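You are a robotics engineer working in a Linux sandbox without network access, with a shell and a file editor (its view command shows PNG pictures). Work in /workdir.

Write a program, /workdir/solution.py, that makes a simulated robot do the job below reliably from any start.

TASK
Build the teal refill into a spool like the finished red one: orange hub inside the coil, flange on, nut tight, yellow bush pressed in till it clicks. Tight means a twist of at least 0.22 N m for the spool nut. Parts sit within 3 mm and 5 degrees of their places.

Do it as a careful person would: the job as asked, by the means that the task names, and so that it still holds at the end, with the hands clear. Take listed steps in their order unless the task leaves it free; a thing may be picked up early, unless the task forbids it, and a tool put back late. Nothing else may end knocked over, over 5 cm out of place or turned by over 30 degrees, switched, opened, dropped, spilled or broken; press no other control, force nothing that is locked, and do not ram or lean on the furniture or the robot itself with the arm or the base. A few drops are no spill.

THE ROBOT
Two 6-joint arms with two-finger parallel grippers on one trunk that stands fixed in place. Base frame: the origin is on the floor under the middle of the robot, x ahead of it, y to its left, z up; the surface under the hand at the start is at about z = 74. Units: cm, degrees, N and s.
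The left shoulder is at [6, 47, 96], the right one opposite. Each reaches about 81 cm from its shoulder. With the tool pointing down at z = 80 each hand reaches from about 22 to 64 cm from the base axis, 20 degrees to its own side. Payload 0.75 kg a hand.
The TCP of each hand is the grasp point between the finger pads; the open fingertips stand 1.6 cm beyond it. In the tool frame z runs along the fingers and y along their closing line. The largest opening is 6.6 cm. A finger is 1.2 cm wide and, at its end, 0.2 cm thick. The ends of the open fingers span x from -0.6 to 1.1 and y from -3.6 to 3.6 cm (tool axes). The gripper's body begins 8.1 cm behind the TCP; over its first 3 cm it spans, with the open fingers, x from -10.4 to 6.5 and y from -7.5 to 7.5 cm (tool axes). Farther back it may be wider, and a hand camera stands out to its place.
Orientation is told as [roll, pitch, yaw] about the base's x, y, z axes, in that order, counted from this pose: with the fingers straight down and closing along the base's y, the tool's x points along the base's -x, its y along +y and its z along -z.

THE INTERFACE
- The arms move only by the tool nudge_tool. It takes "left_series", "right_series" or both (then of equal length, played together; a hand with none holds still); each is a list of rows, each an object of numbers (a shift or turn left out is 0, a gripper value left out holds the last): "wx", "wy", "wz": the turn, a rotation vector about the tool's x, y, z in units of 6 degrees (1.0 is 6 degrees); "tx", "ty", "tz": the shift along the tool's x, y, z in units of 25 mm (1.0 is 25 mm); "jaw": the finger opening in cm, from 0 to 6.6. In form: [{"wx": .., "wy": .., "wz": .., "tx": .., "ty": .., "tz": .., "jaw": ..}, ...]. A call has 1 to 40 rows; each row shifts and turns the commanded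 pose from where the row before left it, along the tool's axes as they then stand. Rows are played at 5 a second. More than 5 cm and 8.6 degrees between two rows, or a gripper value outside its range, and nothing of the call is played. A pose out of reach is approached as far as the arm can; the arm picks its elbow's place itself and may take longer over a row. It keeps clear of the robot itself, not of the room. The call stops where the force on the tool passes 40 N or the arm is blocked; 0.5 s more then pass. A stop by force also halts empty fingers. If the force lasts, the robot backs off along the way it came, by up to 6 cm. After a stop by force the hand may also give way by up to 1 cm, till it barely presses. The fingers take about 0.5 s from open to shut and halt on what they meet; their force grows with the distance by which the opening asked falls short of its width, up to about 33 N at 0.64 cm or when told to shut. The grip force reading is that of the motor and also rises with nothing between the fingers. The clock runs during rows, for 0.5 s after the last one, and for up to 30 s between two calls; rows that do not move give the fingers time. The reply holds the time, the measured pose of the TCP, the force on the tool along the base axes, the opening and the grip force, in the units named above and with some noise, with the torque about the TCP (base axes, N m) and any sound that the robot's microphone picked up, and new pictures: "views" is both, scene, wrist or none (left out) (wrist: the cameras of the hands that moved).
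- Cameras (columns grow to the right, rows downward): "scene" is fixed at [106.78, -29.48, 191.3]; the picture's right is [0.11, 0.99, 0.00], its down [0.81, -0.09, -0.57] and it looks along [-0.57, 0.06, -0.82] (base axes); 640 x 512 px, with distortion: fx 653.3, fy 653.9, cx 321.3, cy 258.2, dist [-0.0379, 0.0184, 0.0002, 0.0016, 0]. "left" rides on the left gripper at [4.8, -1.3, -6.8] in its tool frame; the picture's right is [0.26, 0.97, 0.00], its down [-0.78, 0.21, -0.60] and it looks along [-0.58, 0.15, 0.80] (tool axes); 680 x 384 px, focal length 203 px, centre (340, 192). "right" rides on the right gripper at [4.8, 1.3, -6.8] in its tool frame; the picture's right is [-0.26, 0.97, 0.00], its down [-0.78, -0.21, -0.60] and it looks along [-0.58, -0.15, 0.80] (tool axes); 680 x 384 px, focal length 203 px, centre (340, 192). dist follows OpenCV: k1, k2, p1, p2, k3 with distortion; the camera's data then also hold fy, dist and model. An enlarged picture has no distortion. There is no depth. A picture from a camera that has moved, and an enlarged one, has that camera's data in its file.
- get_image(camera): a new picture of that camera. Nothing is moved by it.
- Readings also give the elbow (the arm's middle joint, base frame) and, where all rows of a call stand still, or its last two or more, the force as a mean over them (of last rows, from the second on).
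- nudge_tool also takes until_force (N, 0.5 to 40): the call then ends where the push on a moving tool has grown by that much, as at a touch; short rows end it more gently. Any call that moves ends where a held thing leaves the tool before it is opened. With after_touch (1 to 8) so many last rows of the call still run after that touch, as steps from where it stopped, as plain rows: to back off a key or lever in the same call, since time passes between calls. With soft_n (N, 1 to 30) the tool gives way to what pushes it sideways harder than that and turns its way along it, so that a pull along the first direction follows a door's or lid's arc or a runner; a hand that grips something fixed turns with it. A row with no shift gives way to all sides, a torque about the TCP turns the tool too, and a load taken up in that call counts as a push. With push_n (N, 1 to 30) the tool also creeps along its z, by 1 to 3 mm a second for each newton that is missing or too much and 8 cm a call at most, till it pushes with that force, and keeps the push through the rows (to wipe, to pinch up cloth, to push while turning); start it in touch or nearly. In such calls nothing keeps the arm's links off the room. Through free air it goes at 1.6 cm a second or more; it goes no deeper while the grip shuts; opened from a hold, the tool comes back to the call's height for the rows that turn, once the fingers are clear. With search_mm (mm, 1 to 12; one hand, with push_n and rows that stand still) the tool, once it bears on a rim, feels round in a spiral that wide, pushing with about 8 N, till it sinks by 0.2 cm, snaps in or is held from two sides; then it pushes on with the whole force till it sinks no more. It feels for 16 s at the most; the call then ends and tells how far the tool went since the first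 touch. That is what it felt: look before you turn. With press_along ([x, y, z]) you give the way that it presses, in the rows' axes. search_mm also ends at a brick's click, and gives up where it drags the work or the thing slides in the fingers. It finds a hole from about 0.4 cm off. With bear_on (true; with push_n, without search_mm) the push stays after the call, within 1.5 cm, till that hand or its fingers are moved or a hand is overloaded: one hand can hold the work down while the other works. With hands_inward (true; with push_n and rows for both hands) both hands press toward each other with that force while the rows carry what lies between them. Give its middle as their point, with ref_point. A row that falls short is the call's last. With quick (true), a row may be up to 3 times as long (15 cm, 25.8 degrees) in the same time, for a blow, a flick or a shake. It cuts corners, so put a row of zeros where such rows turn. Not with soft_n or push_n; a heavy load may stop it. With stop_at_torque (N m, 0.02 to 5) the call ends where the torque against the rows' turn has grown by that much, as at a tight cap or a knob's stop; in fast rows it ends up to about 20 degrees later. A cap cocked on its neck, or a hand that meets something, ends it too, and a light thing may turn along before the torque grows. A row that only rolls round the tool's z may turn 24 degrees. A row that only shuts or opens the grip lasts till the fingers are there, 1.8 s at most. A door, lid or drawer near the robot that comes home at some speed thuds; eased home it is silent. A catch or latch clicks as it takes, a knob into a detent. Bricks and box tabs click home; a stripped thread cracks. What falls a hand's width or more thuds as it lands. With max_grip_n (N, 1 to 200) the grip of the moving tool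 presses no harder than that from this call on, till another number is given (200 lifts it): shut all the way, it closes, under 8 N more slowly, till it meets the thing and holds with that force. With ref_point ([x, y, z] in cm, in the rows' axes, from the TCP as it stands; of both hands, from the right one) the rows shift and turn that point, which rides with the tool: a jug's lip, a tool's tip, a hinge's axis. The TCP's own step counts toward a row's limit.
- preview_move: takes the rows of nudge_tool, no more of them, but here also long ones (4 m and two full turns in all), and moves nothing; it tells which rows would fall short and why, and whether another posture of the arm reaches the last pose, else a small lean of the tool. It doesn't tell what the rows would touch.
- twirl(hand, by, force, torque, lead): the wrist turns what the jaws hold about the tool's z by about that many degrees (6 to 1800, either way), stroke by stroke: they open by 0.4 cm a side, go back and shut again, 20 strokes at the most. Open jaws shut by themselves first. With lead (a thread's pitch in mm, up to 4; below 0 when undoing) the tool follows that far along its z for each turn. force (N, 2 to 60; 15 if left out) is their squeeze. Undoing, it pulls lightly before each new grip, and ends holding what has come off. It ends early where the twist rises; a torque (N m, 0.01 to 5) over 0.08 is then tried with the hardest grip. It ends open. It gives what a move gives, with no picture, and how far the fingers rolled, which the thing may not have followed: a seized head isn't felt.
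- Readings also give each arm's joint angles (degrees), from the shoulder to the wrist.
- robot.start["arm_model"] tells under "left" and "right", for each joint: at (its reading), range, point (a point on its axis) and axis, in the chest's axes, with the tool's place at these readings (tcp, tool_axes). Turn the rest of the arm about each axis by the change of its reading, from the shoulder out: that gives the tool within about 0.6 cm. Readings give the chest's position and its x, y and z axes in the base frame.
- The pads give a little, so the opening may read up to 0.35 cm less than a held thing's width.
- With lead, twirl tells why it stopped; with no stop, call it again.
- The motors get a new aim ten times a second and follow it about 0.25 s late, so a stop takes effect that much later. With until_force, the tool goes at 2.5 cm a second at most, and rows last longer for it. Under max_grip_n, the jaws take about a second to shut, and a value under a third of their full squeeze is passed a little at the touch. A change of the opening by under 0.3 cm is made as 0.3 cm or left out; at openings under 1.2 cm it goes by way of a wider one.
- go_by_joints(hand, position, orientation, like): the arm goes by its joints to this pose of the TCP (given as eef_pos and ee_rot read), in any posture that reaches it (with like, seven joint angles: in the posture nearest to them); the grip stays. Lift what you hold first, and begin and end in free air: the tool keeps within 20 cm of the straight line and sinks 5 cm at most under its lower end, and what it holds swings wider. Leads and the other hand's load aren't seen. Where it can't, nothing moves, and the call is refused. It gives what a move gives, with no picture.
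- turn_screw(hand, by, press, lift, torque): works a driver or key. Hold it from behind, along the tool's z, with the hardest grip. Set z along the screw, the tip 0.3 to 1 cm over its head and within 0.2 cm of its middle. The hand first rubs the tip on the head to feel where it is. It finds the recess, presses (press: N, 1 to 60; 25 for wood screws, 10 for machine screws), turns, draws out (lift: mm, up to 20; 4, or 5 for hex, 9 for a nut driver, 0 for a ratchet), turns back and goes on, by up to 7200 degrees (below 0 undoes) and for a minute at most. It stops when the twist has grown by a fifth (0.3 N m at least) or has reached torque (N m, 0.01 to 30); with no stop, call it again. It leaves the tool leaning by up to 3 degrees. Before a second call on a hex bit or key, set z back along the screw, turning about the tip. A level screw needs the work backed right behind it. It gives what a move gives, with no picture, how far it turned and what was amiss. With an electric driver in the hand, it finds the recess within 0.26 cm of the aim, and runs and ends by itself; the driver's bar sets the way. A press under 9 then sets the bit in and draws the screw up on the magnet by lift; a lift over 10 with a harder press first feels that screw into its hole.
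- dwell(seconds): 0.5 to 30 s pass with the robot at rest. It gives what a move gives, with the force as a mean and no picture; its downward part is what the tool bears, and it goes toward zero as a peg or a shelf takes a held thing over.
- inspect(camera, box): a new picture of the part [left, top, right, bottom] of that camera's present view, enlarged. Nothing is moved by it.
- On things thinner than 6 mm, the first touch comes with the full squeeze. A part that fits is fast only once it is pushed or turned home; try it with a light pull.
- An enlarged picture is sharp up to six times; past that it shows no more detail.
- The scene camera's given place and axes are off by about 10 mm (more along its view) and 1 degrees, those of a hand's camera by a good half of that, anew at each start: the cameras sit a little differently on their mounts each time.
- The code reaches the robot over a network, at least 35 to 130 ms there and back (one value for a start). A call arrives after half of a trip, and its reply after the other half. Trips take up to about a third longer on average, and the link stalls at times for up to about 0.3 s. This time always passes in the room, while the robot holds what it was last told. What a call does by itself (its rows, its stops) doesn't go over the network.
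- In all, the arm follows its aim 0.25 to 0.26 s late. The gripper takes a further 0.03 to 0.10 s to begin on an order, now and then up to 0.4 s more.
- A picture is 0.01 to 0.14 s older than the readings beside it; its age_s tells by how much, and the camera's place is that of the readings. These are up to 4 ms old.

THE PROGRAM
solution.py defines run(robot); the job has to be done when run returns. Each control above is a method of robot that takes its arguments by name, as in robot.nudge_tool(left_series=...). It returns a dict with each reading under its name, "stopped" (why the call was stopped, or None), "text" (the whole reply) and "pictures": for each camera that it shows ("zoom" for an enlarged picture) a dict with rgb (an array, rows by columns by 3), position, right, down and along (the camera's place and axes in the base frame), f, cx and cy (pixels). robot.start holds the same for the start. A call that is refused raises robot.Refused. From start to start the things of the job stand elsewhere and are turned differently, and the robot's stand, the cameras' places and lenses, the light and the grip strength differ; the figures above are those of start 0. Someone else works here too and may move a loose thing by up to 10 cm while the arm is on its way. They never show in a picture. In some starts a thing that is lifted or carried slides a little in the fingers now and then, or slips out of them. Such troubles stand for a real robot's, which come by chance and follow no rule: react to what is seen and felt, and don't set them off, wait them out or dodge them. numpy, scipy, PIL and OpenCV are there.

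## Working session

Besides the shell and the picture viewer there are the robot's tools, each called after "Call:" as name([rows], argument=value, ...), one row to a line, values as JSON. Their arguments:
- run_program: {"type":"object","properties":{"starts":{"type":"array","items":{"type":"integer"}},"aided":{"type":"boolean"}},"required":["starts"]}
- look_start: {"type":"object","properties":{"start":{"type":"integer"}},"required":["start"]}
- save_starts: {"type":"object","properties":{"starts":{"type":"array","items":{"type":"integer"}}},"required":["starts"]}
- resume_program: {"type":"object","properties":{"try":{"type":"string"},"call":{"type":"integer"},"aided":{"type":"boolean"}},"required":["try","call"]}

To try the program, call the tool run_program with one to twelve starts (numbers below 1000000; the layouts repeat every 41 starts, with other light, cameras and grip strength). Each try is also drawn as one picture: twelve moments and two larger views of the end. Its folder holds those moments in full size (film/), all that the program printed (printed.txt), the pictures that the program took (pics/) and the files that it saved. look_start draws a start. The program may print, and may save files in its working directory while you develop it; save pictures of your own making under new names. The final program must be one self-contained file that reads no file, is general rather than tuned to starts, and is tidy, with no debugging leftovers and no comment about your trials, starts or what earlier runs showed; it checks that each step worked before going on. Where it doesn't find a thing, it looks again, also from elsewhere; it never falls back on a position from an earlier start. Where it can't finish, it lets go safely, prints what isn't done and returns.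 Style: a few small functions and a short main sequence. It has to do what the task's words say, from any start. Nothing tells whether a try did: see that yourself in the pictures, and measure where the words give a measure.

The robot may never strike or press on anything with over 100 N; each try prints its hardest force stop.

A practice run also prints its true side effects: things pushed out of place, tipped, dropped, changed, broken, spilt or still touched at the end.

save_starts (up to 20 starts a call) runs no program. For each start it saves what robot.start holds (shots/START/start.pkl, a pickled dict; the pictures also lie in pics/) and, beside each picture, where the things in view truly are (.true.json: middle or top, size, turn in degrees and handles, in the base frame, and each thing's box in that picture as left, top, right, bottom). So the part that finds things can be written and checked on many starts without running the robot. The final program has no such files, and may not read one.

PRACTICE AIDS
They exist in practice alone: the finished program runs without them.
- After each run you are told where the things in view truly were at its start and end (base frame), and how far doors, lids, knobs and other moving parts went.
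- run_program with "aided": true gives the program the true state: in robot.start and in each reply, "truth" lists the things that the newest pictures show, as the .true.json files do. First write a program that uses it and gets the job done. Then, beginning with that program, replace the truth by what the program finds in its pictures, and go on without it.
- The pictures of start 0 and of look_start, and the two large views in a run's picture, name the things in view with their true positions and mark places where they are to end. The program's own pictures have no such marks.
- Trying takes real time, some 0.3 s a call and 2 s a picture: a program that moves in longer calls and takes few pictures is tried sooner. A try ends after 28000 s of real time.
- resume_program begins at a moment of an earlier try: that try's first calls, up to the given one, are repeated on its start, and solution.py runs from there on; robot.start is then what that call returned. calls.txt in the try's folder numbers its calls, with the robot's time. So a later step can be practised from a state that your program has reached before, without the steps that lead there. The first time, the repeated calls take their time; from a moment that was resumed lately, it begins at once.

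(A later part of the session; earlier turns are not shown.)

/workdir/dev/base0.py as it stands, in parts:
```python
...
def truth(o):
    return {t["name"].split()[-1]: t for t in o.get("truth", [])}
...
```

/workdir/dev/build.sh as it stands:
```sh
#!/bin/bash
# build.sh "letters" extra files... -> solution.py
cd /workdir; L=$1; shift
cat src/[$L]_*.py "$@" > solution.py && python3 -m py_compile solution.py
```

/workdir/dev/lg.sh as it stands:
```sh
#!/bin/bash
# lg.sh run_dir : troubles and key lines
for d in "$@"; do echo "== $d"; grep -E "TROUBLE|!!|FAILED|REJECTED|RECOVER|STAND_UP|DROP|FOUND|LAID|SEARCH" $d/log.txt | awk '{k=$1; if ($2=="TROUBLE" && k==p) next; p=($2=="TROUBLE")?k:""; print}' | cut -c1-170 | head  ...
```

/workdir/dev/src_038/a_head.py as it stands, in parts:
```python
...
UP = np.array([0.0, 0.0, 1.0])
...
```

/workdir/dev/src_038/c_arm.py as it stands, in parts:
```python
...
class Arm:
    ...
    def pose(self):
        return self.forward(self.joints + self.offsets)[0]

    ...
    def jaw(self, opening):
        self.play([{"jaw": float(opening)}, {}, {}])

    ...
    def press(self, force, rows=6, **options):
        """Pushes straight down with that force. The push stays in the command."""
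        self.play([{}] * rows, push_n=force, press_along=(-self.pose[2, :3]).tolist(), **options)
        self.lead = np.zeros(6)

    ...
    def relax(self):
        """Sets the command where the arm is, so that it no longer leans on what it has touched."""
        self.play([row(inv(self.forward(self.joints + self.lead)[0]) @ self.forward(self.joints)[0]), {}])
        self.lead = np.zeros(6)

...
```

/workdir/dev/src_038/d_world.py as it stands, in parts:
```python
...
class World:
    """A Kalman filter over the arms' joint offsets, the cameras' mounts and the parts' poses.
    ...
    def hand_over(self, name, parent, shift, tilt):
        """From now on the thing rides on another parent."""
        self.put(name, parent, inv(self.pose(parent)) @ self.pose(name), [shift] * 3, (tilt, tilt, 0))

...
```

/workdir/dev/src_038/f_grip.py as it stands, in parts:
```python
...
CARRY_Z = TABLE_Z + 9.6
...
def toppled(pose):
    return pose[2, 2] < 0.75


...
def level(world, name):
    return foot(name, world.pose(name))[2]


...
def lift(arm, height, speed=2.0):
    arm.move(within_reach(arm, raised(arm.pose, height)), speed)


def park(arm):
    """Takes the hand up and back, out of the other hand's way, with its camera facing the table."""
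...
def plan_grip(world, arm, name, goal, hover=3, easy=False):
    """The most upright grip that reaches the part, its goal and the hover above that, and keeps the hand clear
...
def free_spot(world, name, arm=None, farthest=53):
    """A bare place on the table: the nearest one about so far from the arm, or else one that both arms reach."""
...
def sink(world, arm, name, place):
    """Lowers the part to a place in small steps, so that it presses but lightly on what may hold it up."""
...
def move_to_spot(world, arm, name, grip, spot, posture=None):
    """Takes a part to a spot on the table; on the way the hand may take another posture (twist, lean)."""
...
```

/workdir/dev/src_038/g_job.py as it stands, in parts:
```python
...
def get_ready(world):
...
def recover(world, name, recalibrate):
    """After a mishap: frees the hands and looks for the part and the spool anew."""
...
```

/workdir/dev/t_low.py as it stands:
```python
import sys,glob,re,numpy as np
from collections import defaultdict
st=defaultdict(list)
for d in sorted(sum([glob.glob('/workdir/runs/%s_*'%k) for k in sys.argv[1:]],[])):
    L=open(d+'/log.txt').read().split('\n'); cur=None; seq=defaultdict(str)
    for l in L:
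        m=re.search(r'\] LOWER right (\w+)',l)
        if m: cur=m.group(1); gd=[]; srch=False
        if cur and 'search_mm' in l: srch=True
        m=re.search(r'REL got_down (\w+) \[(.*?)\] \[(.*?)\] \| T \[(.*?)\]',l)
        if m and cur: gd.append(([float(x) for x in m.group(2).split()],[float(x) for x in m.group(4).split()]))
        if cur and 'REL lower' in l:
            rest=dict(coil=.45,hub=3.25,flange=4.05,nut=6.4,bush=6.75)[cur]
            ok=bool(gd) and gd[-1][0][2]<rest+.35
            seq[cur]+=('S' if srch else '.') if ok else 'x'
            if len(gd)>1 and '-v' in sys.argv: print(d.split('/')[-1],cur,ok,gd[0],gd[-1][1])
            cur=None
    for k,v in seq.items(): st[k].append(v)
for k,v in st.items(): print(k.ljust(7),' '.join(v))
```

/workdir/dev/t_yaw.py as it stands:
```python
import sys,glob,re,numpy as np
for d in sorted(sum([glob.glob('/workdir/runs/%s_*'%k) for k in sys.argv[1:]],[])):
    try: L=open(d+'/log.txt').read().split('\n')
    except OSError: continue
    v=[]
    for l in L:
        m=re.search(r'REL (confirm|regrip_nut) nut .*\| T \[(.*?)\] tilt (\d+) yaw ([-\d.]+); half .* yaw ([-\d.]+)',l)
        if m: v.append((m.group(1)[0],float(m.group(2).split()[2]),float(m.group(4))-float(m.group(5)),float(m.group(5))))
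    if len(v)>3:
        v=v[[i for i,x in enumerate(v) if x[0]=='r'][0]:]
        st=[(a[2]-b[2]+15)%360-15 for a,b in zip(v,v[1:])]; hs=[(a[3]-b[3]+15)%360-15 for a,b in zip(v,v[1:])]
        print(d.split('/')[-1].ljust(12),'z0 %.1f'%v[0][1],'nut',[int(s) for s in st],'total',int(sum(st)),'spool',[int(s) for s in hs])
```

Call:
run_program(starts=[97,209,265,261,255,297,302,165,252,291,246,294], aided=true)

```text
start 97: the program ran to its end; ended at 552 s after 431 calls; force stops 0; side effects: none; picture: runs/043_start97/film.png
truly, at the start (base frame, cm): empty spool half middle [56.3, -31.7, 77.8], turned 19.0 degrees; teal refill coil middle [50.0, -11.1, 75.8], turned -171.0 degrees; orange hub middle [57.8, 7.4, 76.7], turned -85.0 degrees; top flange middle [58.3, -53.9, 74.9], turned 160.0 degrees; spool nut middle [50.5, 6.8, 75.1], turned -85.0 degrees; yellow bush middle [45.1, 6.4, 75.5], turned -85.0 degrees; purple parts tray middle [52.3, 7.0, 74.7], turned -85.0 degrees
truly, at the end (base frame, cm): empty spool half middle [58.2, -28.9, 77.8], turned 155.0 degrees; teal refill coil middle [58.3, -29.0, 76.2], turned -51.0 degrees; orange hub middle [58.3, -28.9, 77.3], turned -17.0 degrees; top flange middle [58.4, -28.9, 78.9], turned -41.0 degrees; spool nut middle [58.2, -28.9, 80.5], turned -11.0 degrees; yellow bush middle [58.2, -28.9, 81.6], turned -120.0 degrees; purple parts tray middle [52.3, 7.0, 74.7], turned -85.0 degrees

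start 209: the program ran to its end; ended at 718 s after 529 calls; force stops 0; side effects: none; picture: runs/043_start209/film.png
truly, at the start (base frame, cm): empty spool half middle [50.0, -29.0, 77.8], turned -113.0 degrees; teal refill coil middle [47.2, -3.8, 75.8], turned 16.0 degrees; orange hub middle [57.9, 12.8, 76.7], turned -86.0 degrees; top flange middle [57.2, -48.8, 74.9], turned 97.0 degrees; spool nut middle [50.6, 12.3, 75.1], turned -86.0 degrees; yellow bush middle [45.2, 12.0, 75.5], turned -86.0 degrees; purple parts tray middle [52.4, 12.5, 74.7], turned -86.0 degrees; finished red spool middle [79.3, -32.6, 78.3], turned -79.0 degrees
truly, at the end (base frame, cm): empty spool half middle [51.8, -27.7, 77.8], turned 60.0 degrees; teal refill coil middle [51.8, -27.7, 76.2], turned 162.0 degrees; orange hub middle [51.8, -27.7, 77.3], turned 38.0 degrees; top flange middle [51.7, -27.7, 78.9], turned -52.0 degrees; spool nut middle [51.8, -27.7, 80.5], turned 27.0 degrees; yellow bush middle [51.8, -27.7, 81.6], turned 89.0 degrees; purple parts tray middle [52.5, 12.5, 74.7], turned -86.0 degrees

start 265: the program ran to its end; ended at 513 s after 421 calls; force stops 0; side effects: none; picture: runs/043_start265/film.png
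truly, at the start (base frame, cm): empty spool half middle [45.5, -19.7, 77.8], turned 162.0 degrees; teal refill coil middle [50.0, -2.2, 75.8], turned -82.0 degrees; orange hub middle [52.4, 15.9, 76.7], turned -87.0 degrees; top flange middle [52.8, -40.9, 74.9], turned -41.0 degrees; spool nut middle [45.1, 15.6, 75.1], turned -87.0 degrees; yellow bush middle [39.7, 15.3, 75.5], turned -87.0 degrees; purple parts tray middle [46.9, 15.7, 74.7], turned -87.0 degrees
truly, at the end (base frame, cm): empty spool half middle [48.3, -18.7, 77.8], turned -38.0 degrees; teal refill coil middle [48.3, -18.8, 76.2], turned 68.0 degrees; orange hub middle [48.3, -18.7, 77.3], turned 21.0 degrees; top flange middle [48.3, -18.6, 78.9], turned 141.0 degrees; spool nut middle [48.3, -18.7, 80.5], turned -5.0 degrees; yellow bush middle [48.3, -18.7, 81.6], turned -129.0 degrees; purple parts tray middle [47.0, 15.7, 74.7], turned -87.0 degrees

start 261: the program ran to its end; ended at 765 s after 557 calls; force stops 0; side effects: none; picture: runs/043_start261/film.png
truly, at the start (base frame, cm): empty spool half middle [56.3, -31.7, 77.8], turned 19.0 degrees; teal refill coil middle [50.0, -11.1, 75.8], turned -171.0 degrees; orange hub middle [57.8, 7.4, 76.7], turned -85.0 degrees; top flange middle [58.3, -53.9, 74.9], turned 160.0 degrees; spool nut middle [50.5, 6.8, 75.1], turned -85.0 degrees; yellow bush middle [45.1, 6.4, 75.5], turned -85.0 degrees
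truly, at the end (base frame, cm): empty spool half middle [55.1, -17.3, 77.8], turned 155.0 degrees; teal refill coil middle [55.1, -17.3, 76.2], turned -60.0 degrees; orange hub middle [55.1, -17.3, 77.3], turned 10.0 degrees; top flange middle [55.1, -17.3, 78.9], turned -18.0 degrees; spool nut middle [55.1, -17.3, 80.5], turned 2.0 degrees; yellow bush middle [55.1, -17.3, 81.6], turned -128.0 degrees; purple parts tray middle [52.3, 7.0, 74.7], turned -85.0 degrees

start 255: the program ran to its end; ended at 431 s after 355 calls; force stops 0; side effects: none; picture: runs/043_start255/film.png
truly, at the start (base frame, cm): empty spool half middle [46.1, -28.0, 77.8], turned -90.0 degrees; teal refill coil middle [51.3, -10.8, 75.8], turned 132.0 degrees; orange hub middle [48.1, 6.5, 76.7], turned -96.0 degrees; top flange middle [42.9, -50.2, 74.9], turned 171.0 degrees; spool nut middle [40.9, 7.3, 75.1], turned -96.0 degrees; yellow bush middle [35.5, 7.8, 75.5], turned -96.0 degrees; purple parts tray middle [42.7, 7.1, 74.7], turned -96.0 degrees; finished red spool middle [66.5, -36.9, 78.3], turned -91.0 degrees
truly, at the end (base frame, cm): empty spool half middle [48.3, -28.4, 77.8], turned 73.0 degrees; teal refill coil middle [48.3, -28.4, 76.2], turned -80.0 degrees; orange hub middle [48.3, -28.4, 77.3], turned 15.0 degrees; top flange middle [48.3, -28.4, 78.9], turned 16.0 degrees; spool nut middle [48.3, -28.4, 80.5], turned 25.0 degrees; yellow bush middle [48.3, -28.4, 81.6], turned -134.0 degrees; purple parts tray middle [42.7, 7.1, 74.7], turned -96.0 degrees; finished red spool middle [66.5, -36.9, 78.3], turned -91.0 degrees

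start 297: the program ran to its end; ended at 643 s after 552 calls; force stops 0; side effects: none; picture: runs/043_start297/film.png
truly, at the start (base frame, cm): empty spool half middle [58.8, -29.4, 77.8], turned -179.0 degrees; teal refill coil middle [55.8, -2.4, 75.8], turned 95.0 degrees; orange hub middle [58.1, 11.9, 76.7], turned -94.0 degrees; top flange middle [54.2, -48.0, 74.9], turned -32.0 degrees; spool nut middle [50.8, 12.4, 75.1], turned -94.0 degrees; yellow bush middle [45.4, 12.8, 75.5], turned -94.0 degrees; purple parts tray middle [52.6, 12.3, 74.7], turned -94.0 degrees
truly, at the end (base frame, cm): empty spool half middle [58.9, -28.1, 77.8], turned 1.0 degrees; teal refill coil middle [58.8, -28.2, 76.2], turned -105.0 degrees; orange hub middle [58.8, -28.2, 77.3], turned 32.0 degrees; top flange middle [58.9, -28.3, 78.9], turned 170.0 degrees; spool nut middle [58.9, -28.1, 80.5], turned 25.0 degrees; yellow bush middle [58.9, -28.1, 81.6], turned -145.0 degrees; purple parts tray middle [52.6, 12.3, 74.7], turned -94.0 degrees

start 302: the program ran to its end; ended at 545 s after 443 calls; force stops 0; side effects: none; picture: runs/043_start302/film.png
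truly, at the start (base frame, cm): empty spool half middle [56.3, -31.7, 77.8], turned 19.0 degrees; teal refill coil middle [49.9, -11.1, 75.8], turned -171.0 degrees; orange hub middle [57.8, 7.4, 76.7], turned -85.0 degrees; top flange middle [58.2, -54.0, 74.9], turned 160.0 degrees; spool nut middle [50.5, 6.8, 75.1], turned -85.0 degrees; yellow bush middle [45.1, 6.3, 75.5], turned -85.0 degrees; purple parts tray middle [52.3, 6.9, 74.7], turned -85.0 degrees
truly, at the end (base frame, cm): empty spool half middle [55.5, -17.5, 77.8], turned 165.0 degrees; teal refill coil middle [55.5, -17.5, 76.2], turned -49.0 degrees; orange hub middle [55.5, -17.5, 77.3], turned 12.0 degrees; top flange middle [55.4, -17.5, 78.9], turned -15.0 degrees; spool nut middle [55.5, -17.5, 80.5], turned 3.0 degrees; yellow bush middle [55.5, -17.5, 81.6], turned -109.0 degrees; purple parts tray middle [52.3, 6.9, 74.7], turned -85.0 degrees

start 165: the program ran to its end; ended at 569 s after 466 calls; force stops 0; side effects: none; picture: runs/043_start165/film.png
truly, at the start (base frame, cm): empty spool half middle [47.5, -23.9, 77.8], turned -85.0 degrees; teal refill coil middle [53.9, -6.6, 75.8], turned -75.0 degrees; orange hub middle [53.2, 12.5, 76.7], turned -81.0 degrees; top flange middle [48.5, -49.1, 74.9], turned 71.0 degrees; spool nut middle [46.0, 11.4, 75.1], turned -81.0 degrees; yellow bush middle [40.6, 10.6, 75.5], turned -81.0 degrees; purple parts tray middle [47.7, 11.7, 74.7], turned -81.0 degrees
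truly, at the end (base frame, cm): empty spool half middle [48.6, -22.3, 77.8], turned 112.0 degrees; teal refill coil middle [48.6, -22.3, 76.2], turned 106.0 degrees; orange hub middle [48.6, -22.2, 77.3], turned 30.0 degrees; top flange middle [48.6, -22.1, 78.9], turned -50.0 degrees; spool nut middle [48.6, -22.3, 80.5], turned 48.0 degrees; yellow bush middle [48.6, -22.3, 81.6], turned -128.0 degrees; purple parts tray middle [47.9, 11.7, 74.7], turned -81.0 degrees

start 252: the program ran to its end; ended at 429 s after 353 calls; force stops 0; side effects: none; picture: runs/043_start252/film.png
truly, at the start (base frame, cm): empty spool half middle [47.0, -30.2, 77.8], turned -88.0 degrees; teal refill coil middle [37.5, -9.8, 75.8], turned 151.0 degrees; orange hub middle [48.2, 6.7, 76.7], turned -87.0 degrees; top flange middle [49.7, -50.6, 74.9], turned 126.0 degrees; spool nut middle [40.9, 6.4, 75.1], turned -87.0 degrees; yellow bush middle [35.6, 6.1, 75.5], turned -87.0 degrees; purple parts tray middle [42.7, 6.5, 74.7], turned -87.0 degrees; finished red spool middle [69.5, -30.8, 78.3], turned -95.0 degrees
truly, at the end (base frame, cm): empty spool half middle [48.4, -29.4, 77.8], turned 92.0 degrees; teal refill coil middle [48.4, -29.4, 76.2], turned -54.0 degrees; orange hub middle [48.4, -29.3, 77.3], turned 32.0 degrees; top flange middle [48.3, -29.3, 78.9], turned -17.0 degrees; spool nut middle [48.4, -29.4, 80.5], turned 36.0 degrees; yellow bush middle [48.4, -29.4, 81.6], turned -126.0 degrees; purple parts tray middle [42.8, 6.5, 74.7], turned -88.0 degrees

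start 291: the program ran to its end; ended at 562 s after 454 calls; force stops 0; side effects: none; picture: runs/043_start291/film.png
truly, at the start (base frame, cm): empty spool half middle [50.0, -29.0, 77.8], turned -113.0 degrees; teal refill coil middle [47.2, -3.8, 75.8], turned 16.0 degrees; orange hub middle [57.9, 12.8, 76.7], turned -86.0 degrees; top flange middle [57.2, -48.8, 74.9], turned 97.0 degrees; spool nut middle [50.6, 12.3, 75.1], turned -86.0 degrees; yellow bush middle [45.2, 12.0, 75.5], turned -86.0 degrees; purple parts tray middle [52.4, 12.5, 74.7], turned -86.0 degrees
truly, at the end (base frame, cm): empty spool half middle [52.9, -27.6, 77.8], turned 46.0 degrees; teal refill coil middle [52.9, -27.7, 76.2], turned 151.0 degrees; orange hub middle [52.9, -27.6, 77.3], turned 16.0 degrees; top flange middle [52.9, -27.5, 78.9], turned -75.0 degrees; spool nut middle [52.9, -27.6, 80.5], turned -6.0 degrees; yellow bush middle [52.9, -27.6, 81.6], turned -144.0 degrees; purple parts tray middle [52.3, 12.4, 74.7], turned -86.0 degrees

start 246: the program ran to its end; ended at 597 s after 436 calls; force stops 0; side effects: none; picture: runs/043_start246/film.png
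truly, at the start (base frame, cm): empty spool half middle [49.3, -26.8, 77.8], turned 91.0 degrees; teal refill coil middle [43.3, -7.7, 75.8], turned -95.0 degrees; orange hub middle [47.6, 7.0, 76.7], turned -90.0 degrees; top flange middle [43.9, -50.5, 74.9], turned -81.0 degrees; spool nut middle [40.3, 7.0, 75.1], turned -90.0 degrees; yellow bush middle [34.9, 7.0, 75.5], turned -90.0 degrees; purple parts tray middle [42.1, 7.0, 74.7], turned -90.0 degrees
truly, at the end (base frame, cm): empty spool half middle [53.0, -26.6, 77.8], turned -117.0 degrees; teal refill coil middle [53.0, -26.6, 76.2], turned 37.0 degrees; orange hub middle [53.0, -26.6, 77.3], turned 3.0 degrees; top flange middle [53.1, -26.6, 78.9], turned 120.0 degrees; spool nut middle [53.0, -26.6, 80.5], turned 6.0 degrees; yellow bush middle [53.0, -26.6, 81.6], turned -133.0 degrees; purple parts tray middle [42.2, 7.0, 74.7], turned -90.0 degrees

start 294: the program ran to its end; ended at 680 s after 564 calls; force stops 0; side effects: none; picture: runs/043_start294/film.png
truly, at the start (base frame, cm): empty spool half middle [49.9, -8.5, 77.8], turned -85.0 degrees; teal refill coil middle [50.6, 11.1, 75.8], turned 31.0 degrees; orange hub middle [58.8, 27.4, 76.7], turned -88.0 degrees; top flange middle [45.6, -27.6, 74.9], turned -56.0 degrees; spool nut middle [51.5, 27.2, 75.1], turned -88.0 degrees; yellow bush middle [46.1, 27.1, 75.5], turned -88.0 degrees; purple parts tray middle [53.3, 27.3, 74.7], turned -88.0 degrees
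truly, at the end (base frame, cm): empty spool half middle [48.5, -10.9, 77.8], turned 37.0 degrees; teal refill coil middle [48.4, -11.0, 76.2], turned 126.0 degrees; orange hub middle [48.4, -11.0, 77.3], turned -18.0 degrees; top flange middle [48.5, -11.0, 78.9], turned 86.0 degrees; spool nut middle [48.5, -10.9, 80.5], turned -21.0 degrees; yellow bush middle [48.5, -10.9, 81.6], turned -117.0 degrees; purple parts tray middle [53.3, 27.3, 74.7], turned -89.0 degrees
```

```bash
cd /workdir; N=16 dev/lg.sh runs/043_* 2>&1 | grep -v "search_mm\|snap\|twists\|RECOVER" | cut -c1-110; python3 dev/t_yaw.py 043 | cut -c1-100; grep -h "MOVE_TO_SPOT.*half" runs/043_start{261,302,297,97}/log.txt; python3 dev/t_low.py 037 038 043 | tail -12 | cut -c1-200
```

```text
== runs/043_start165
[31] TROUBLE in pick the coil is not where it was
[35] SEARCH coil
== runs/043_start209
[292]       REJECTED right half
[396] TROUBLE in move_to_spot the bush did not stay where it was set down
[400] SEARCH bush
[404] STAND_UP bush
== runs/043_start246
== runs/043_start252
[31] TROUBLE in pick the coil is not where it was
[35] SEARCH coil
[233]       REJECTED right half
== runs/043_start255
== runs/043_start261
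[44]   !! nudge_tool {} stopped in row 6 (right hand): the held thing left the tool; the commanded pose is now
[44] TROUBLE in carry_to_spool the right hand fell short: stopped in row 6 (right hand): the held thing left t
[47] SEARCH coil
[61]   !! nudge_tool {} stopped in row 6 (right hand): the held thing left the tool; the commanded pose is now
[61] TROUBLE in pick the right hand fell short: stopped in row 6 (right hand): the held thing left the tool; t
[64] SEARCH coil
[131]       REJECTED left hub
[131] TROUBLE in move_to_spot the hub did not stay where it was set down
[135] SEARCH hub
[144] TROUBLE in pick the hub is not where it was
[148] SEARCH hub
[215]   !! nudge_tool {} stopped in row 5 (right hand): the held thing left the tool; the commanded pose is no
== runs/043_start265
== runs/043_start291
[40]   !! nudge_tool {} stopped in row 6 (right hand): the held thing left the tool; the commanded pose is now
[40] TROUBLE in pick the right hand fell short: stopped in row 6 (right hand): the held thing left the tool; t
[43] SEARCH coil
== runs/043_start294
[408] TROUBLE in regrip_nut the nut is not seen on the spindle
== runs/043_start297
[306] TROUBLE in pick the nut is not where it was
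[310] SEARCH nut
== runs/043_start302
[279]       REJECTED right half
[391] SEARCH flange
== runs/043_start97
[31] TROUBLE in pick the coil is not where it was
[35] SEARCH coil
[380] SEARCH flange
043_start165 z0 6.4 nut [287, 320, 303, 188, 1] total 1099 spool [2, 1, 4, 136, 22]
043_start209 z0 6.4 nut [296, 308, 307, 171, 5] total 1087 spool [1, 13, 0, 149, 24]
043_start246 z0 6.4 nut [302, 317, 306, 174, 2, 2] total 1103 spool [2, 8, -1, 148, 21, 25]
043_start252 z0 6.4 nut [307, 317, 307, 167, 3] total 1101 spool [2, 6, -1, 152, 22]
043_start255 z0 6.4 nut [302, 318, 305, 160, 4] total 1089 spool [0, 8, 0, 161, 29]
043_start261 z0 6.4 nut [308, 318, 305, 153, 2, 0] total 1086 spool [3, 3, 2, 169, 27, 28]
043_start265 z0 6.4 nut [329, 292, 328, 149, 4] total 1102 spool [2, 12, -1, 154, 33]
043_start291 z0 6.4 nut [293, 315, 306, 184, 3, 2] total 1103 spool [0, 8, -1, 140, 20, 34]
043_start294 z0 6.4 nut [323, 303, 325, 0, 132, 5, 0] total 1088 spool [4, 4, 0, -1, 171, 31, 28]
043_start297 z0 6.4 nut [287, 317, 307, 172, 3] total 1086 spool [2, 5, -2, 151, 26]
043_start302 z0 6.4 nut [290, 322, 306, 162, 3, 1] total 1084 spool [2, 1, 1, 159, 25, 28]
043_start97  z0 6.4 nut [298, 319, 306, 160, 3, 1] total 1087 spool [0, 5, -1, 160, 25, 29]
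[27] MOVE_TO_SPOT right half (np.float64(0.0), 4, 0) [ 56.25 -30.25  74.  ]
coil    . . . . . . . . . . . . . . . . . . . . . . . . . . . . . . . . . . . .
hub     . . . x. . x. . . x. . . . . . . xx. . . x. . . . . x. x. . . . . . . x. xxx. x. .
flange  S S S S S . S . . . x. xS . S . . S S . S . xS S . . xS . S x. S S x. S S S
nut     . . . . . . . . x. . . x. . . . . . . . . . . . . . . . . . . . . . S .
bush    . S . x. . . . . . . . . . . x. . x. . . . . . . . . xx. . . xx. . . . . . .
```

```bash
cd /workdir && for d in 043_start209:380:404 038_start96:394:422; do IFS=: read r a b <<< $d; echo == $r; awk -v a=$a -v b=$b '{n=substr($1,2)+0; if (n>=a && n<=b) print}' runs/$r/log.txt | cut -c1-150 | tail -22;  awk -v a=$a -v b=$b '{n=substr($1,2)+0; if (n>=a && n<=b) print}' runs/$r/calls.log | cut -c1-150; done; grep -c "MOVE_TO_SPOT left bush" runs/0{30,31,32,37,38,43}_*/log.txt | grep -vc ":0"
```

```text
== 043_start209
[400] SEARCH bush
[402]    fit139 scene bush sh0.31 n50 b0.18 reach2.2 d[ 2.76 -1.56  2.54] tilt[ 8.49 -4.05]
[402]    fit140 scene bush sh0.89 n145 b0.84 reach2.2 d[-1.56  1.01 -0.43] tilt[86.94 27.02]
[402]    fit141 scene bush sh0.88 n143 b0.84 reach2.2 d[-1.28  1.05 -0.41] tilt[86.98 26.85]
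[402]    fit142 scene bush sh0.91 n149 b0.87 reach2.2 d[-1.13  1.2  -0.48] tilt[86.98 27.03]
[402]    fit143 scene bush sh0.87 n140 b0.87 reach2.2 d[-1.62  0.93 -0.85] tilt[86.99 27.03]
[402]    fit144 scene bush sh0.88 n142 b0.87 reach2.2 d[-1.37  1.01 -0.87] tilt[86.99 27.01]
[402]    fit145 scene bush sh0.89 n144 b0.87 reach2.2 d[-1.15  1.15 -0.9 ] tilt[87.02 27.09]
[402]    fit146 scene bush sh0.90 n147 b0.87 reach2.2 d[-0.86  1.27 -0.85] tilt[87.   27.09]
[402]    fit147 scene bush sh0.88 n143 b0.84 reach2.2 d[-1.84  0.83 -1.14] tilt[86.98 26.92]
[402]    fit148 scene bush sh0.88 n142 b0.87 reach2.2 d[-1.59  0.86 -1.18] tilt[87.   26.99]
[402]    fit149 scene bush sh0.88 n142 b0.87 reach2.2 d[-1.3   0.92 -1.18] tilt[87.01 26.98]
[402]    fit150 scene bush sh0.88 n142 b0.87 reach2.2 d[-1.08  1.08 -1.22] tilt[87.   27.02]
[402]    fit151 scene bush sh0.88 n142 b0.87 reach2.2 d[-0.86  1.26 -1.24] tilt[86.99 27.07]
[402]    fit152 scene bush sh0.90 n146 b0.87 reach2.2 d[-1.9   0.92 -1.56] tilt[87.02 26.99]
[402]    fit153 scene bush sh0.89 n144 b0.87 reach2.2 d[-1.53  0.86 -1.48] tilt[86.99 27.01]
[402]    fit154 scene bush sh0.88 n142 b0.87 reach2.2 d[-1.38  1.02 -1.6 ] tilt[87.01 27.04]
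[402]    fit155 scene bush sh0.89 n145 b0.87 reach2.2 d[-1.05  1.08 -1.54] tilt[87.   27.03]
[403]    fit156 scene flange sh0.95 n217 b0.00 reach1.5 d[-0.14 -0.01 -0.04] tilt[-0.04  0.08]
[404]    fit157 scene half sh0.97 n125 b1.00 reach0.6 d[-0.02 -0.01  0.03] tilt[-0.09 -0.01]
[404] PUT_ON bush
[404] STAND_UP bush
[380] t484.1 nudge l n6  p[45.31, 11.77, 86.56] r[-2.3, -9.0, -40.6] F[1.3, -1.1, -7.3] T[-0.15, -0.21, -0.01] gap 2.39 gf 27.9
[382] t487.4 nudge l n11  p[36.82, -2.24, 86.49] r[-1.9, -8.6, -57.1] F[-11.1, 17.8, -0.5] T[-0.21, -0.17, 0.03] gap 2.39 gf 28.0
[384] t489.6 nudge l n6  p[36.88, -2.54, 78.84] r[-2.0, -8.9, -57.1] F[-1.1, -0.7, 4.4] T[0.25, 0.11, 0.03] gap 2.39 gf 27.8
[386] t491.2 nudge l n3  p[36.95, -2.52, 78.33] r[-2.5, -8.6, -56.6] F[-11.3, 16.5, 3.3] T[-0.01, -0.14, 0.01] gap 2.39 gf 27.9
[387] t492.5 nudge l n3  p[37.07, -2.66, 78.33] r[-2.4, -9.2, -56.5] F[11.6, -16.2, -2.5] T[0.2, 0.22, 0.0] gap 2.39 gf 27.7
[388] t493.8 nudge l n3  p[36.87, -2.12, 77.61] r[-2.0, -8.4, -56.5] F[7.3, -10.6, -5.0] T[-0.13, 0.06, 0.03] gap 2.39 gf 27.3
[389] t495.0 nudge l n3  p[36.96, -2.48, 77.15] r[-2.1, -8.6, -56.5] F[-9.2, 15.1, 3.9] T[0.27, 0.08, -0.05] gap 2.39 gf 28.2
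[390] t496.3 nudge l n3  p[37.07, -2.66, 77.14] r[-2.3, -9.2, -56.4] F[-5.6, 7.9, 10.8] T[0.44, 0.14, -0.05] gap 2.39 gf 28.3
[391] t497.6 nudge l n3  p[37.06, -2.57, 77.17] r[-2.3, -9.7, -55.9] F[10.7, -18.0, -1.7] T[0.2, 0.23, -0.05] gap 2.39 gf 27.8
[392] t498.6 nudge l n2  p[37.08, -2.79, 77.45] r[-2.5, -9.9, -55.8] F[-8.5, 13.5, 0.9] T[-0.14, -0.24, -0.01] gap 2.39 gf 27.8
[393] t500.1 nudge l n3  p[37.1, -2.79, 77.46] r[-2.5, -9.9, -55.8] F[-2.9, 4.1, 0.5] T[-0.05, 0.12, 0.0] gap 3.8 gf 0.1
[394] t501.7 nudge l n5  p[37.1, -2.66, 79.82] r[-2.5, -9.7, -55.8] F[2.2, -1.8, -8.2] T[-0.3, -0.08, 0.01] gap 3.8 gf 0.2
[395] t503.6 nudge l n6  p[37.03, -2.59, 86.89] r[-2.6, -9.7, -56.3] F[0.5, -0.3, -7.3] T[-0.17, -0.17, -0.01] gap 3.8 gf 0.0
[397] t505.4 nudge l n3  p[37.06, -2.62, 87.11] r[-2.4, -10.0, -56.3] F[6.2, -9.3, -5.8] T[0.0, 0.14, 0.02] gap 5.2 gf 0.1
[398] t506.9 nudge l n4  p[36.9, -2.57, 90.07] r[-2.7, -9.9, -56.5] F[1.5, -1.0, -7.2] T[-0.17, -0.23, 0.02] gap 5.2 gf 0.1
[399] t510.6 nudge l n15  p[29.62, 33.09, 98.71] r[-3.4, -20.4, -27.8] F[7.6, -5.8, 3.0] T[-0.03, -0.3, 0.0] gap 5.2 gf 0.0
[400] t511.9 nudge r n3  p[29.69, -34.09, 98.13] r[-1.9, -18.6, 32.5] F[0.1, 1.4, -1.2] T[0.01, -0.02, -0.03] gap 6.37 gf 0.1
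== 038_start96
[417]    fit161 scene bush sh0.35 n46 b0.27 reach2.2 d[ 2.51 -1.82  3.59] tilt[12.36 22.63]
[417]    fit162 scene bush sh0.91 n142 b0.78 reach2.2 d[-1.16  0.57 -0.84] tilt[61.97  1.24]
[417]    fit163 scene bush sh0.92 n142 b0.80 reach2.2 d[-0.96  0.48 -0.87] tilt[61.95  1.29]
[417]    fit164 scene bush sh0.92 n144 b0.80 reach2.2 d[-0.7   0.42 -0.86] tilt[61.93  1.26]
[417]    fit165 scene bush sh0.92 n143 b0.80 reach2.2 d[-0.44  0.41 -0.85] tilt[61.96  1.27]
[417]    fit166 scene bush sh0.92 n144 b0.80 reach2.2 d[-0.21  0.48 -0.87] tilt[61.95  1.3 ]
[417]    fit167 scene bush sh0.92 n142 b0.80 reach2.2 d[ 0.01  0.59 -0.89] tilt[62.01  1.31]
[417]    fit168 scene bush sh0.92 n143 b0.78 reach2.2 d[-1.    0.35 -1.21] tilt[61.98  1.31]
[417]    fit169 scene bush sh0.92 n143 b0.80 reach2.2 d[-0.74  0.3  -1.23] tilt[61.97  1.31]
[417]    fit170 scene bush sh0.91 n142 b0.78 reach2.2 d[-0.44  0.29 -1.21] tilt[61.97  1.28]
[417]    fit171 scene bush sh0.93 n145 b0.80 reach2.2 d[-0.16  0.34 -1.2 ] tilt[62.02  1.34]
[417]    fit172 scene bush sh0.93 n143 b0.80 reach2.2 d[ 0.1   0.46 -1.2 ] tilt[61.98  1.31]
[417]    fit173 scene bush sh0.92 n143 b0.80 reach2.2 d[-1.01  0.3  -1.57] tilt[62.01  1.3 ]
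[417]    fit174 scene bush sh0.93 n142 b0.80 reach2.2 d[-0.72  0.24 -1.57] tilt[61.98  1.31]
[417]    fit175 scene bush sh0.91 n142 b0.78 reach2.2 d[-0.43  0.24 -1.56] tilt[62.03  1.33]
[417]    fit176 scene bush sh0.93 n143 b0.80 reach2.2 d[-0.14  0.29 -1.56] tilt[62.01  1.32]
[418]    fit177 scene flange sh0.93 n213 b0.00 reach1.5 d[-0.3  -0.05 -0.02] tilt[-0.02  0.04]
[419]    fit178 scene half sh0.97 n116 b1.00 reach0.6 d[-0.02 -0.    0.1 ] tilt[0.07 0.2 ]
[419] PUT_ON bush
[419] STAND_UP bush
[420] MOVE_TO_SPOT right bush (np.float64(36.23936380897564), 0, 0) [ 44.25 -37.75  74.  ] (np.float64(90.0), 0)
[420] PICK right bush (np.float64(36.23936380897564), 0, 0)
[394] t544.8 nudge l n6  p[47.27, 12.45, 77.09] r[0.0, -5.4, -39.5] F[3.0, -2.8, 4.3] T[0.21, 0.28, 0.0] gap 4.46 gf 0.1
[396] t546.6 nudge l n3  p[47.24, 12.47, 77.04] r[0.1, -5.3, -39.8] F[-5.6, 4.7, 5.9] T[-0.26, -0.24, -0.02] gap 2.35 gf 27.5
[397] t548.3 nudge l n5  p[47.29, 12.41, 80.11] r[0.2, -5.5, -39.8] F[0.6, 0.7, -7.6] T[-0.29, -0.16, 0.01] gap 2.35 gf 28.1
[399] t550.4 nudge l n5  p[47.17, 12.34, 85.96] r[0.2, -5.5, -39.8] F[0.6, 0.1, -6.8] T[-0.25, -0.24, 0.01] gap 2.35 gf 27.8
[401] t553.6 nudge l n11  p[37.92, -0.84, 85.67] r[0.6, -5.3, -56.1] F[-11.6, 19.7, 0.0] T[-0.25, -0.27, 0.0] gap 2.35 gf 28.1
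[403] t555.9 nudge l n6  p[37.72, -0.69, 78.09] r[0.0, -5.4, -56.1] F[-1.4, 3.0, 3.2] T[0.03, 0.04, 0.04] gap 2.35 gf 27.7
[405] t557.5 nudge l n3  p[37.7, -1.04, 77.85] r[0.1, -5.4, -56.5] F[-10.8, 17.2, 2.3] T[-0.2, -0.09, -0.02] gap 2.35 gf 28.0
[406] t558.8 nudge l n3  p[37.7, -1.23, 77.72] r[-0.4, -6.0, -56.5] F[3.2, -4.9, 3.8] T[0.31, 0.1, -0.03] gap 2.35 gf 27.7
[407] t559.9 nudge l n2  p[37.69, -1.19, 77.76] r[-0.3, -5.8, -56.4] F[0.3, -0.3, -1.7] T[0.05, 0.11, 0.04] gap 2.35 gf 27.7
[408] t561.3 nudge l n3  p[37.74, -1.2, 77.8] r[-0.2, -5.8, -56.4] F[-4.1, 7.3, -2.4] T[-0.35, -0.11, 0.0] gap 3.77 gf 0.1
[409] t563.0 nudge l n5  p[37.71, -1.19, 80.46] r[-0.2, -5.9, -56.4] F[0.6, -0.1, -7.5] T[-0.33, -0.11, -0.01] gap 3.77 gf 0.0
[410] t564.7 nudge l n5  p[37.78, -1.4, 86.59] r[-0.2, -6.0, -56.5] F[0.3, 0.0, -6.9] T[-0.32, -0.06, 0.01] gap 3.77 gf 0.0
[412] t567.3 nudge l n3  p[37.8, -1.4, 86.64] r[-0.2, -6.0, -56.5] F[1.6, -2.8, 0.7] T[0.1, 0.13, 0.0] gap 5.16 gf 0.0
[413] t568.8 nudge l n4  p[37.72, -1.31, 89.62] r[-0.2, -6.2, -56.5] F[1.9, -1.7, -7.0] T[-0.34, -0.09, -0.04] gap 5.16 gf 0.1
[414] t572.4 nudge l n15  p[29.05, 34.25, 97.94] r[-1.0, -17.2, -28.2] F[5.9, -4.7, 1.9] T[-0.15, -0.3, 0.02] gap 5.16 gf 0.0
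[415] t573.7 nudge r n3  p[28.67, -34.58, 98.05] r[0.5, -15.8, 29.7] F[1.0, 1.3, 0.2] T[-0.03, 0.0, 0.01] gap 6.36 gf 0.1
[421] t606.9 nudge r n3  p[28.69, -34.62, 98.11] r[0.4, -15.9, 29.7] F[0.3, -0.3, -2.1] T[0.17, -0.12, -0.02] gap 4.46 gf 0.1
[422] t610.8 nudge r n16  p[37.07, -4.12, 86.0] r[3.6, 3.2, 91.4] F[-12.4, -16.4, -1.2] T[0.27, -0.1, -0.07] gap 4.46 gf 0.0
26
```

```bash
cd /workdir && cat > dev/exp6.py <<'E'

MODE = [0]
def tshow(world, name):
    world.robot.get_image(camera="scene"); t = world.robot.truth.get(name)
    return (t["foot_top_z"][0], t["tilt"], t["centre"][:2]) if t else None
def set_down(world, arm, name, spot):
    if MODE[0] == 0:
        sink(world, arm, name, spot - 1.2 * UP); arm.relax()
    else:
        sink(world, arm, name, spot + 0.3 * UP); arm.press(2); arm.press(1, 3)
    a = tshow(world, name); est = level(world, name); p = arm.pose[:3, 3]
    world.hand_over(name, None, 0.25, 2.5)
    arm.jaw(min(arm.gap + (0.6 if name == "coil" else 1.4), 6.6)); jump = arm.pose[:3, 3] - p
    lift(arm, 2.5, 1); lift(arm, max(CARRY_Z + 3 - arm.pose[2, 3], 1))
    b = tshow(world, name)
    print("SD", MODE[0], arm.side[0], name, "est %.2f" % est, "held", a and a[:2], "free", b and b[:2], "moved", a and b and (np.array(b[2]) - a[2]).round(1), "jump", jump.round(2))
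def run(robot):
    world = World(robot); get_ready(world)
    for k, (side, name) in enumerate([("left", "hub"), ("right", "hub"), ("left", "bush"), ("right", "bush"), ("left", "bush"), ("left", "bush"), ("left", "bush"), ("left", "bush"), ("right", "half"), ("right", "half"), ("left", "nut"), ("left", "nut"), ("left", "coil"), ("left", "coil")]):
        MODE[0] = (k + int(robot.start["right_eef_pos"][0] * 100)) % 2
        arm = world.arms[side]
        try:
            if toppled(world.pose(name)): print("toppled", name); continue
            spot = free_spot(world, name, arm if name == "half" or side == "right" else None, 48 if name == "half" else 44)
            grip = plan_grip(world, arm, name, spot)
            if grip: move_to_spot(world, arm, name, grip, spot)
            park(arm)
        except Trouble as t:
            print("trouble", name, t)
            try: recover(world, name, False)
            except Trouble as t: print("trouble", t); return
E
dev/build.sh abcdefg dev/debug.py dev/exp6.py
```

```text
(no output)
```

Call:
run_program(starts=[96,209,43,171,180], aided=true)

```text
start 96: the program ran to its end; ended at 633 s after 464 calls; force stops 0; side effects: none; picture: runs/044_start96/film.png
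truly, at the start (base frame, cm): empty spool half middle [56.1, -23.0, 77.8], turned -90.0 degrees; teal refill coil middle [52.8, -5.7, 75.8], turned -146.0 degrees; orange hub middle [59.6, 11.1, 76.7], turned -94.0 degrees; top flange middle [50.5, -40.2, 74.9], turned -179.0 degrees; spool nut middle [52.3, 11.5, 75.1], turned -94.0 degrees; yellow bush middle [46.9, 11.9, 75.5], turned -94.0 degrees; purple parts tray middle [54.1, 11.4, 74.7], turned -94.0 degrees
truly, at the end (base frame, cm): empty spool half middle [47.6, -25.3, 77.8], turned -87.0 degrees; teal refill coil middle [52.3, -3.6, 75.8], turned -140.0 degrees; orange hub middle [37.9, -17.4, 76.3], turned -128.0 degrees; top flange middle [50.5, -40.2, 74.9], turned -179.0 degrees; spool nut middle [38.6, -9.2, 74.7], turned -117.0 degrees; yellow bush middle [37.5, 4.7, 75.0], turned -112.0 degrees; purple parts tray middle [54.0, 11.5, 74.7], turned -94.0 degrees
SD 1 l hub est 74.03 held (74.0, 0) free (74.0, 0) moved [0. 0.] jump [-0.01 -0.02 -0.  ]
SD 0 r hub est 74.04 held (74.0, 0) free (74.0, 0) moved [0. 0.] jump [ 0.05 -0.03  0.  ]
SD 1 l bush est 73.94 held (74.0, 1) free (74.0, 0) moved [0. 0.] jump [-0.   -0.01 -0.  ]
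trouble bush the bush is not where it was
SD 1 l bush est 74.08 held (74.0, 1) free (74.0, 0) moved [ 0.  -0.1] jump [-0.01 -0.01 -0.01]
SD 0 l bush est 74.04 held (74.0, 0) free (74.0, 0) moved [0. 0.] jump [-0.    0.02  0.  ]
SD 1 l bush est 73.99 held (74.0, 0) free (74.0, 0) moved [0. 0.] jump [-0.01 -0.01  0.  ]
SD 0 l bush est 74.00 held (74.0, 0) free (74.0, 0) moved [0. 0.] jump [ 0.04 -0.04  0.01]
SD 1 r half est 74.24 held (74.0, 1) free (74.0, 0) moved [0.1 0.1] jump [ 0.01  0.01 -0.09]
SD 0 r half est 74.14 held (74.0, 0) free (74.0, 0) moved [0. 0.] jump [ 0.01 -0.    0.  ]
SD 1 l nut est 73.79 held (74.0, 1) free (74.0, 0) moved [0. 0.] jump [-0.01 -0.01 -0.01]
SD 0 l nut est 73.83 held (74.2, 1) free (74.0, 0) moved [0.1 0. ] jump [ 0.05 -0.02  0.02]
trouble coil the coil is not seen in the fingers
SD 1 l coil est 74.58 held (73.9, 2) free (74.0, 0) moved [0.1 0. ] jump [-0.01 -0.03  0.02]
SD 0 l coil est 74.04 held (74.0, 0) free (74.0, 0) moved [0. 0.] jump [-0.01  0.09 -0.  ]

start 209: the program ran to its end; ended at 409 s after 327 calls; force stops 0; side effects: none; picture: runs/044_start209/film.png
truly, at the start (base frame, cm): empty spool half middle [50.0, -29.0, 77.8], turned -113.0 degrees; teal refill coil middle [47.2, -3.8, 75.8], turned 16.0 degrees; orange hub middle [57.9, 12.8, 76.7], turned -86.0 degrees; top flange middle [57.2, -48.8, 74.9], turned 97.0 degrees; spool nut middle [50.6, 12.3, 75.1], turned -86.0 degrees; yellow bush middle [45.2, 12.0, 75.5], turned -86.0 degrees; purple parts tray middle [52.4, 12.5, 74.7], turned -86.0 degrees; finished red spool middle [79.3, -32.6, 78.3], turned -79.0 degrees
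truly, at the end (base frame, cm): empty spool half middle [50.5, -28.6, 77.8], turned -113.0 degrees; teal refill coil middle [46.1, -3.0, 75.8], turned 23.0 degrees; orange hub middle [39.5, -19.9, 76.3], turned -125.0 degrees; top flange middle [57.2, -48.8, 74.9], turned 97.0 degrees; spool nut middle [58.2, -2.6, 74.7], turned -91.0 degrees; yellow bush middle [38.3, -26.0, 75.0], turned -125.0 degrees; purple parts tray middle [52.4, 12.5, 74.7], turned -86.0 degrees
SD 1 l hub est 74.66 held (74.0, 1) free (74.0, 0) moved [ 0.  -0.1] jump [ 0.04 -0.24  0.06]
SD 0 r hub est 74.43 held (74.0, 0) free (74.0, 0) moved [0. 0.] jump [0.04 0.03 0.  ]
SD 1 l bush est 74.11 held (74.0, 0) free (74.0, 0) moved [0. 0.] jump [ 0.    0.03 -0.02]
SD 0 r bush est 74.17 held (74.0, 1) free (74.0, 0) moved [0.1 0. ] jump [0.06 0.07 0.07]
SD 1 r half est 74.00 held (74.0, 0) free (74.0, 0) moved [0. 0.] jump [-0.   -0.02 -0.01]
SD 0 r half est 73.99 held (74.0, 0) free (74.0, 0) moved [0. 0.] jump [ 0.02 -0.    0.01]
SD 1 l nut est 75.06 held (75.0, 1) free (74.0, 0) moved [-0.2  0.4] jump [ 0.08 -0.   -0.  ]
SD 1 l coil est 74.02 held (74.0, 0) free (74.0, 0) moved [0. 0.] jump [ 0.    0.06 -0.03]
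SD 0 l coil est 74.62 held (74.4, 0) free (74.0, 0) moved [ 0.2 -0.2] jump [ 0.03 -0.02  0.02]

start 43: the program ran to its end; ended at 449 s after 363 calls; force stops 0; side effects: none; picture: runs/044_start43/film.png
truly, at the start (base frame, cm): empty spool half middle [53.5, -32.4, 77.8], turned 97.0 degrees; teal refill coil middle [54.0, -7.7, 75.8], turned 86.0 degrees; orange hub middle [58.4, 7.7, 76.7], turned -84.0 degrees; top flange middle [60.2, -50.0, 74.9], turned -81.0 degrees; spool nut middle [51.2, 7.0, 75.1], turned -84.0 degrees; yellow bush middle [45.8, 6.4, 75.5], turned -84.0 degrees; purple parts tray middle [52.9, 7.2, 74.7], turned -84.0 degrees
truly, at the end (base frame, cm): empty spool half middle [51.0, -32.8, 77.8], turned 97.0 degrees; teal refill coil middle [51.3, -5.3, 75.8], turned 86.0 degrees; orange hub middle [38.6, -18.3, 76.3], turned -115.0 degrees; top flange middle [60.2, -50.0, 74.9], turned -81.0 degrees; spool nut middle [38.3, -9.8, 74.7], turned -97.0 degrees; yellow bush middle [42.5, -23.7, 75.0], turned -121.0 degrees; purple parts tray middle [53.0, 7.2, 74.7], turned -84.0 degrees
SD 1 l hub est 74.18 held (74.0, 1) free (74.0, 0) moved [0.  0.1] jump [-0.14  0.09 -0.23]
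SD 0 r hub est 74.00 held (74.0, 0) free (74.0, 0) moved [0. 0.] jump [-0.02  0.05  0.03]
SD 1 l bush est 73.99 held (74.0, 1) free (74.0, 0) moved [ 0.  -0.1] jump [-0.05  0.07 -0.21]
SD 0 r bush est 73.99 held (74.0, 0) free (74.0, 0) moved [0. 0.] jump [-0.02 -0.04  0.02]
SD 1 r half est 74.02 held (74.0, 0) free (74.0, 0) moved [0. 0.] jump [-0.   -0.01 -0.02]
SD 0 r half est 73.98 held (74.0, 0) free (74.0, 0) moved [0. 0.] jump [ 0.04  0.04 -0.01]
SD 1 l nut est 73.95 held (74.0, 0) free (74.0, 0) moved [0. 0.] jump [-0.02  0.08 -0.08]
SD 0 l nut est 75.51 held (75.4, 1) free (74.0, 0) moved [ 0.  -0.2] jump [-0.   -0.    0.01]
SD 1 l coil est 74.13 held (74.0, 0) free (74.0, 0) moved [0. 0.] jump [-0.16 -0.05 -0.13]
SD 0 l coil est 74.22 held (74.0, 0) free (74.0, 0) moved [0. 0.] jump [ 0.05  0.07 -0.02]

start 171: the program ran to its end; ended at 410 s after 332 calls; force stops 0; side effects: none; picture: runs/044_start171/film.png
truly, at the start (base frame, cm): empty spool half middle [49.9, -8.5, 77.8], turned -85.0 degrees; teal refill coil middle [50.6, 11.1, 75.8], turned 31.0 degrees; orange hub middle [58.8, 27.4, 76.7], turned -88.0 degrees; top flange middle [45.6, -27.6, 74.9], turned -56.0 degrees; spool nut middle [51.5, 27.2, 75.1], turned -88.0 degrees; yellow bush middle [46.1, 27.1, 75.5], turned -88.0 degrees; purple parts tray middle [53.3, 27.3, 74.7], turned -88.0 degrees
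truly, at the end (base frame, cm): empty spool half middle [40.9, -7.7, 77.8], turned -86.0 degrees; teal refill coil middle [46.3, 7.1, 75.8], turned 27.0 degrees; orange hub middle [38.6, -18.4, 76.3], turned -140.0 degrees; top flange middle [45.6, -27.6, 74.9], turned -56.0 degrees; spool nut middle [54.6, -3.3, 74.7], turned -116.0 degrees; yellow bush middle [49.0, -38.1, 75.0], turned -169.0 degrees; purple parts tray middle [53.4, 27.3, 74.7], turned -88.0 degrees
SD 1 l hub est 74.16 held (74.0, 0) free (74.0, 0) moved [0. 0.] jump [0.02 0.01 0.01]
SD 0 r hub est 74.52 held (74.4, 1) free (73.9, 7) moved [-0.1 -0.5] jump [0.03 0.03 0.  ]
SD 1 l bush est 74.06 held (74.0, 0) free (74.0, 0) moved [0. 0.] jump [-0.02  0.03 -0.06]
SD 0 r bush est 74.05 held (74.0, 1) free (74.0, 0) moved [ 0.1 -0.1] jump [ 0.04 -0.09  0.06]
trouble half the half is not where it was
SD 0 r half est 73.98 held (74.0, 0) free (74.0, 0) moved [0. 0.] jump [ 0.01 -0.03  0.02]
SD 1 l nut est 73.87 held (74.0, 1) free (74.0, 0) moved [0.1 0. ] jump [ 0.04 -0.05 -0.06]
SD 0 l nut est 76.13 held (76.1, 2) free (74.0, 0) moved [ 0.8 -0.7] jump [-0.05 -0.1   0.11]
SD 1 l coil est 74.09 held (74.0, 0) free (74.0, 0) moved [0. 0.] jump [ 0.   -0.01  0.02]
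SD 0 l coil est 74.21 held (74.0, 1) free (74.0, 0) moved [0. 0.] jump [ 0.14 -0.11  0.04]

start 180: the program ran to its end; ended at 509 s after 380 calls; force stops 1, the hardest at 40 N; side effects: none; picture: runs/044_start180/film.png
truly, at the start (base frame, cm): empty spool half middle [53.3, -29.8, 77.8], turned 25.0 degrees; teal refill coil middle [48.4, -12.0, 75.8], turned -178.0 degrees; orange hub middle [54.4, 5.5, 76.7], turned -93.0 degrees; top flange middle [53.0, -52.8, 74.9], turned -26.0 degrees; spool nut middle [47.1, 5.9, 75.1], turned -93.0 degrees; yellow bush middle [41.7, 6.1, 75.5], turned -93.0 degrees; purple parts tray middle [48.9, 5.8, 74.7], turned -93.0 degrees
truly, at the end (base frame, cm): empty spool half middle [50.8, -30.3, 77.8], turned 27.0 degrees; teal refill coil middle [51.1, -7.2, 75.8], turned 177.0 degrees; orange hub middle [33.7, -13.4, 76.3], turned -120.0 degrees; top flange middle [53.0, -52.8, 74.9], turned -26.0 degrees; spool nut middle [33.4, 12.5, 74.7], turned -100.0 degrees; yellow bush middle [38.1, -18.3, 75.0], turned -121.0 degrees; purple parts tray middle [48.9, 5.8, 74.7], turned -93.0 degrees
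SD 1 l hub est 74.23 held (74.0, 0) free (74.0, 0) moved [ 0.  -0.1] jump [-0.05  0.01 -0.01]
SD 0 r hub est 74.18 held (74.1, 0) free (74.0, 0) moved [ 0.1 -0.1] jump [0.06 0.   0.02]
SD 1 l bush est 74.09 held (74.0, 0) free (74.0, 0) moved [0. 0.] jump [-0.09 -0.07 -0.02]
SD 0 r bush est 74.04 held (74.0, 1) free (74.0, 0) moved [0. 0.] jump [-0.    0.05  0.03]
trouble bush the bush is not where it was
SD 1 r half est 73.98 held (74.0, 0) free (74.0, 0) moved [0. 0.] jump [-0.02  0.02 -0.02]
SD 0 r half est 73.95 held (74.0, 0) free (74.0, 0) moved [0. 0.] jump [ 0.02 -0.03  0.01]
SD 1 l nut est 73.83 held (74.0, 0) free (74.0, 0) moved [0. 0.] jump [-0.01 -0.01 -0.  ]
SD 0 l nut est 73.86 held (74.0, 0) free (74.0, 0) moved [0. 0.] jump [ 0.02 -0.03  0.  ]
trouble coil the left hand fell short: stopped in row 5 (left hand): the force on the tool passed its limit at 40 N (the readings are from after the stop); the commanded pose is now the measured one
SD 1 l coil est 74.07 held (74.0, 0) free (74.0, 0) moved [0. 0.] jump [-0.03  0.02 -0.01]
SD 0 l coil est 74.68 held (74.5, 1) free (74.0, 0) moved [-0.1  0.2] jump [ 0.06 -0.01  0.07]
```

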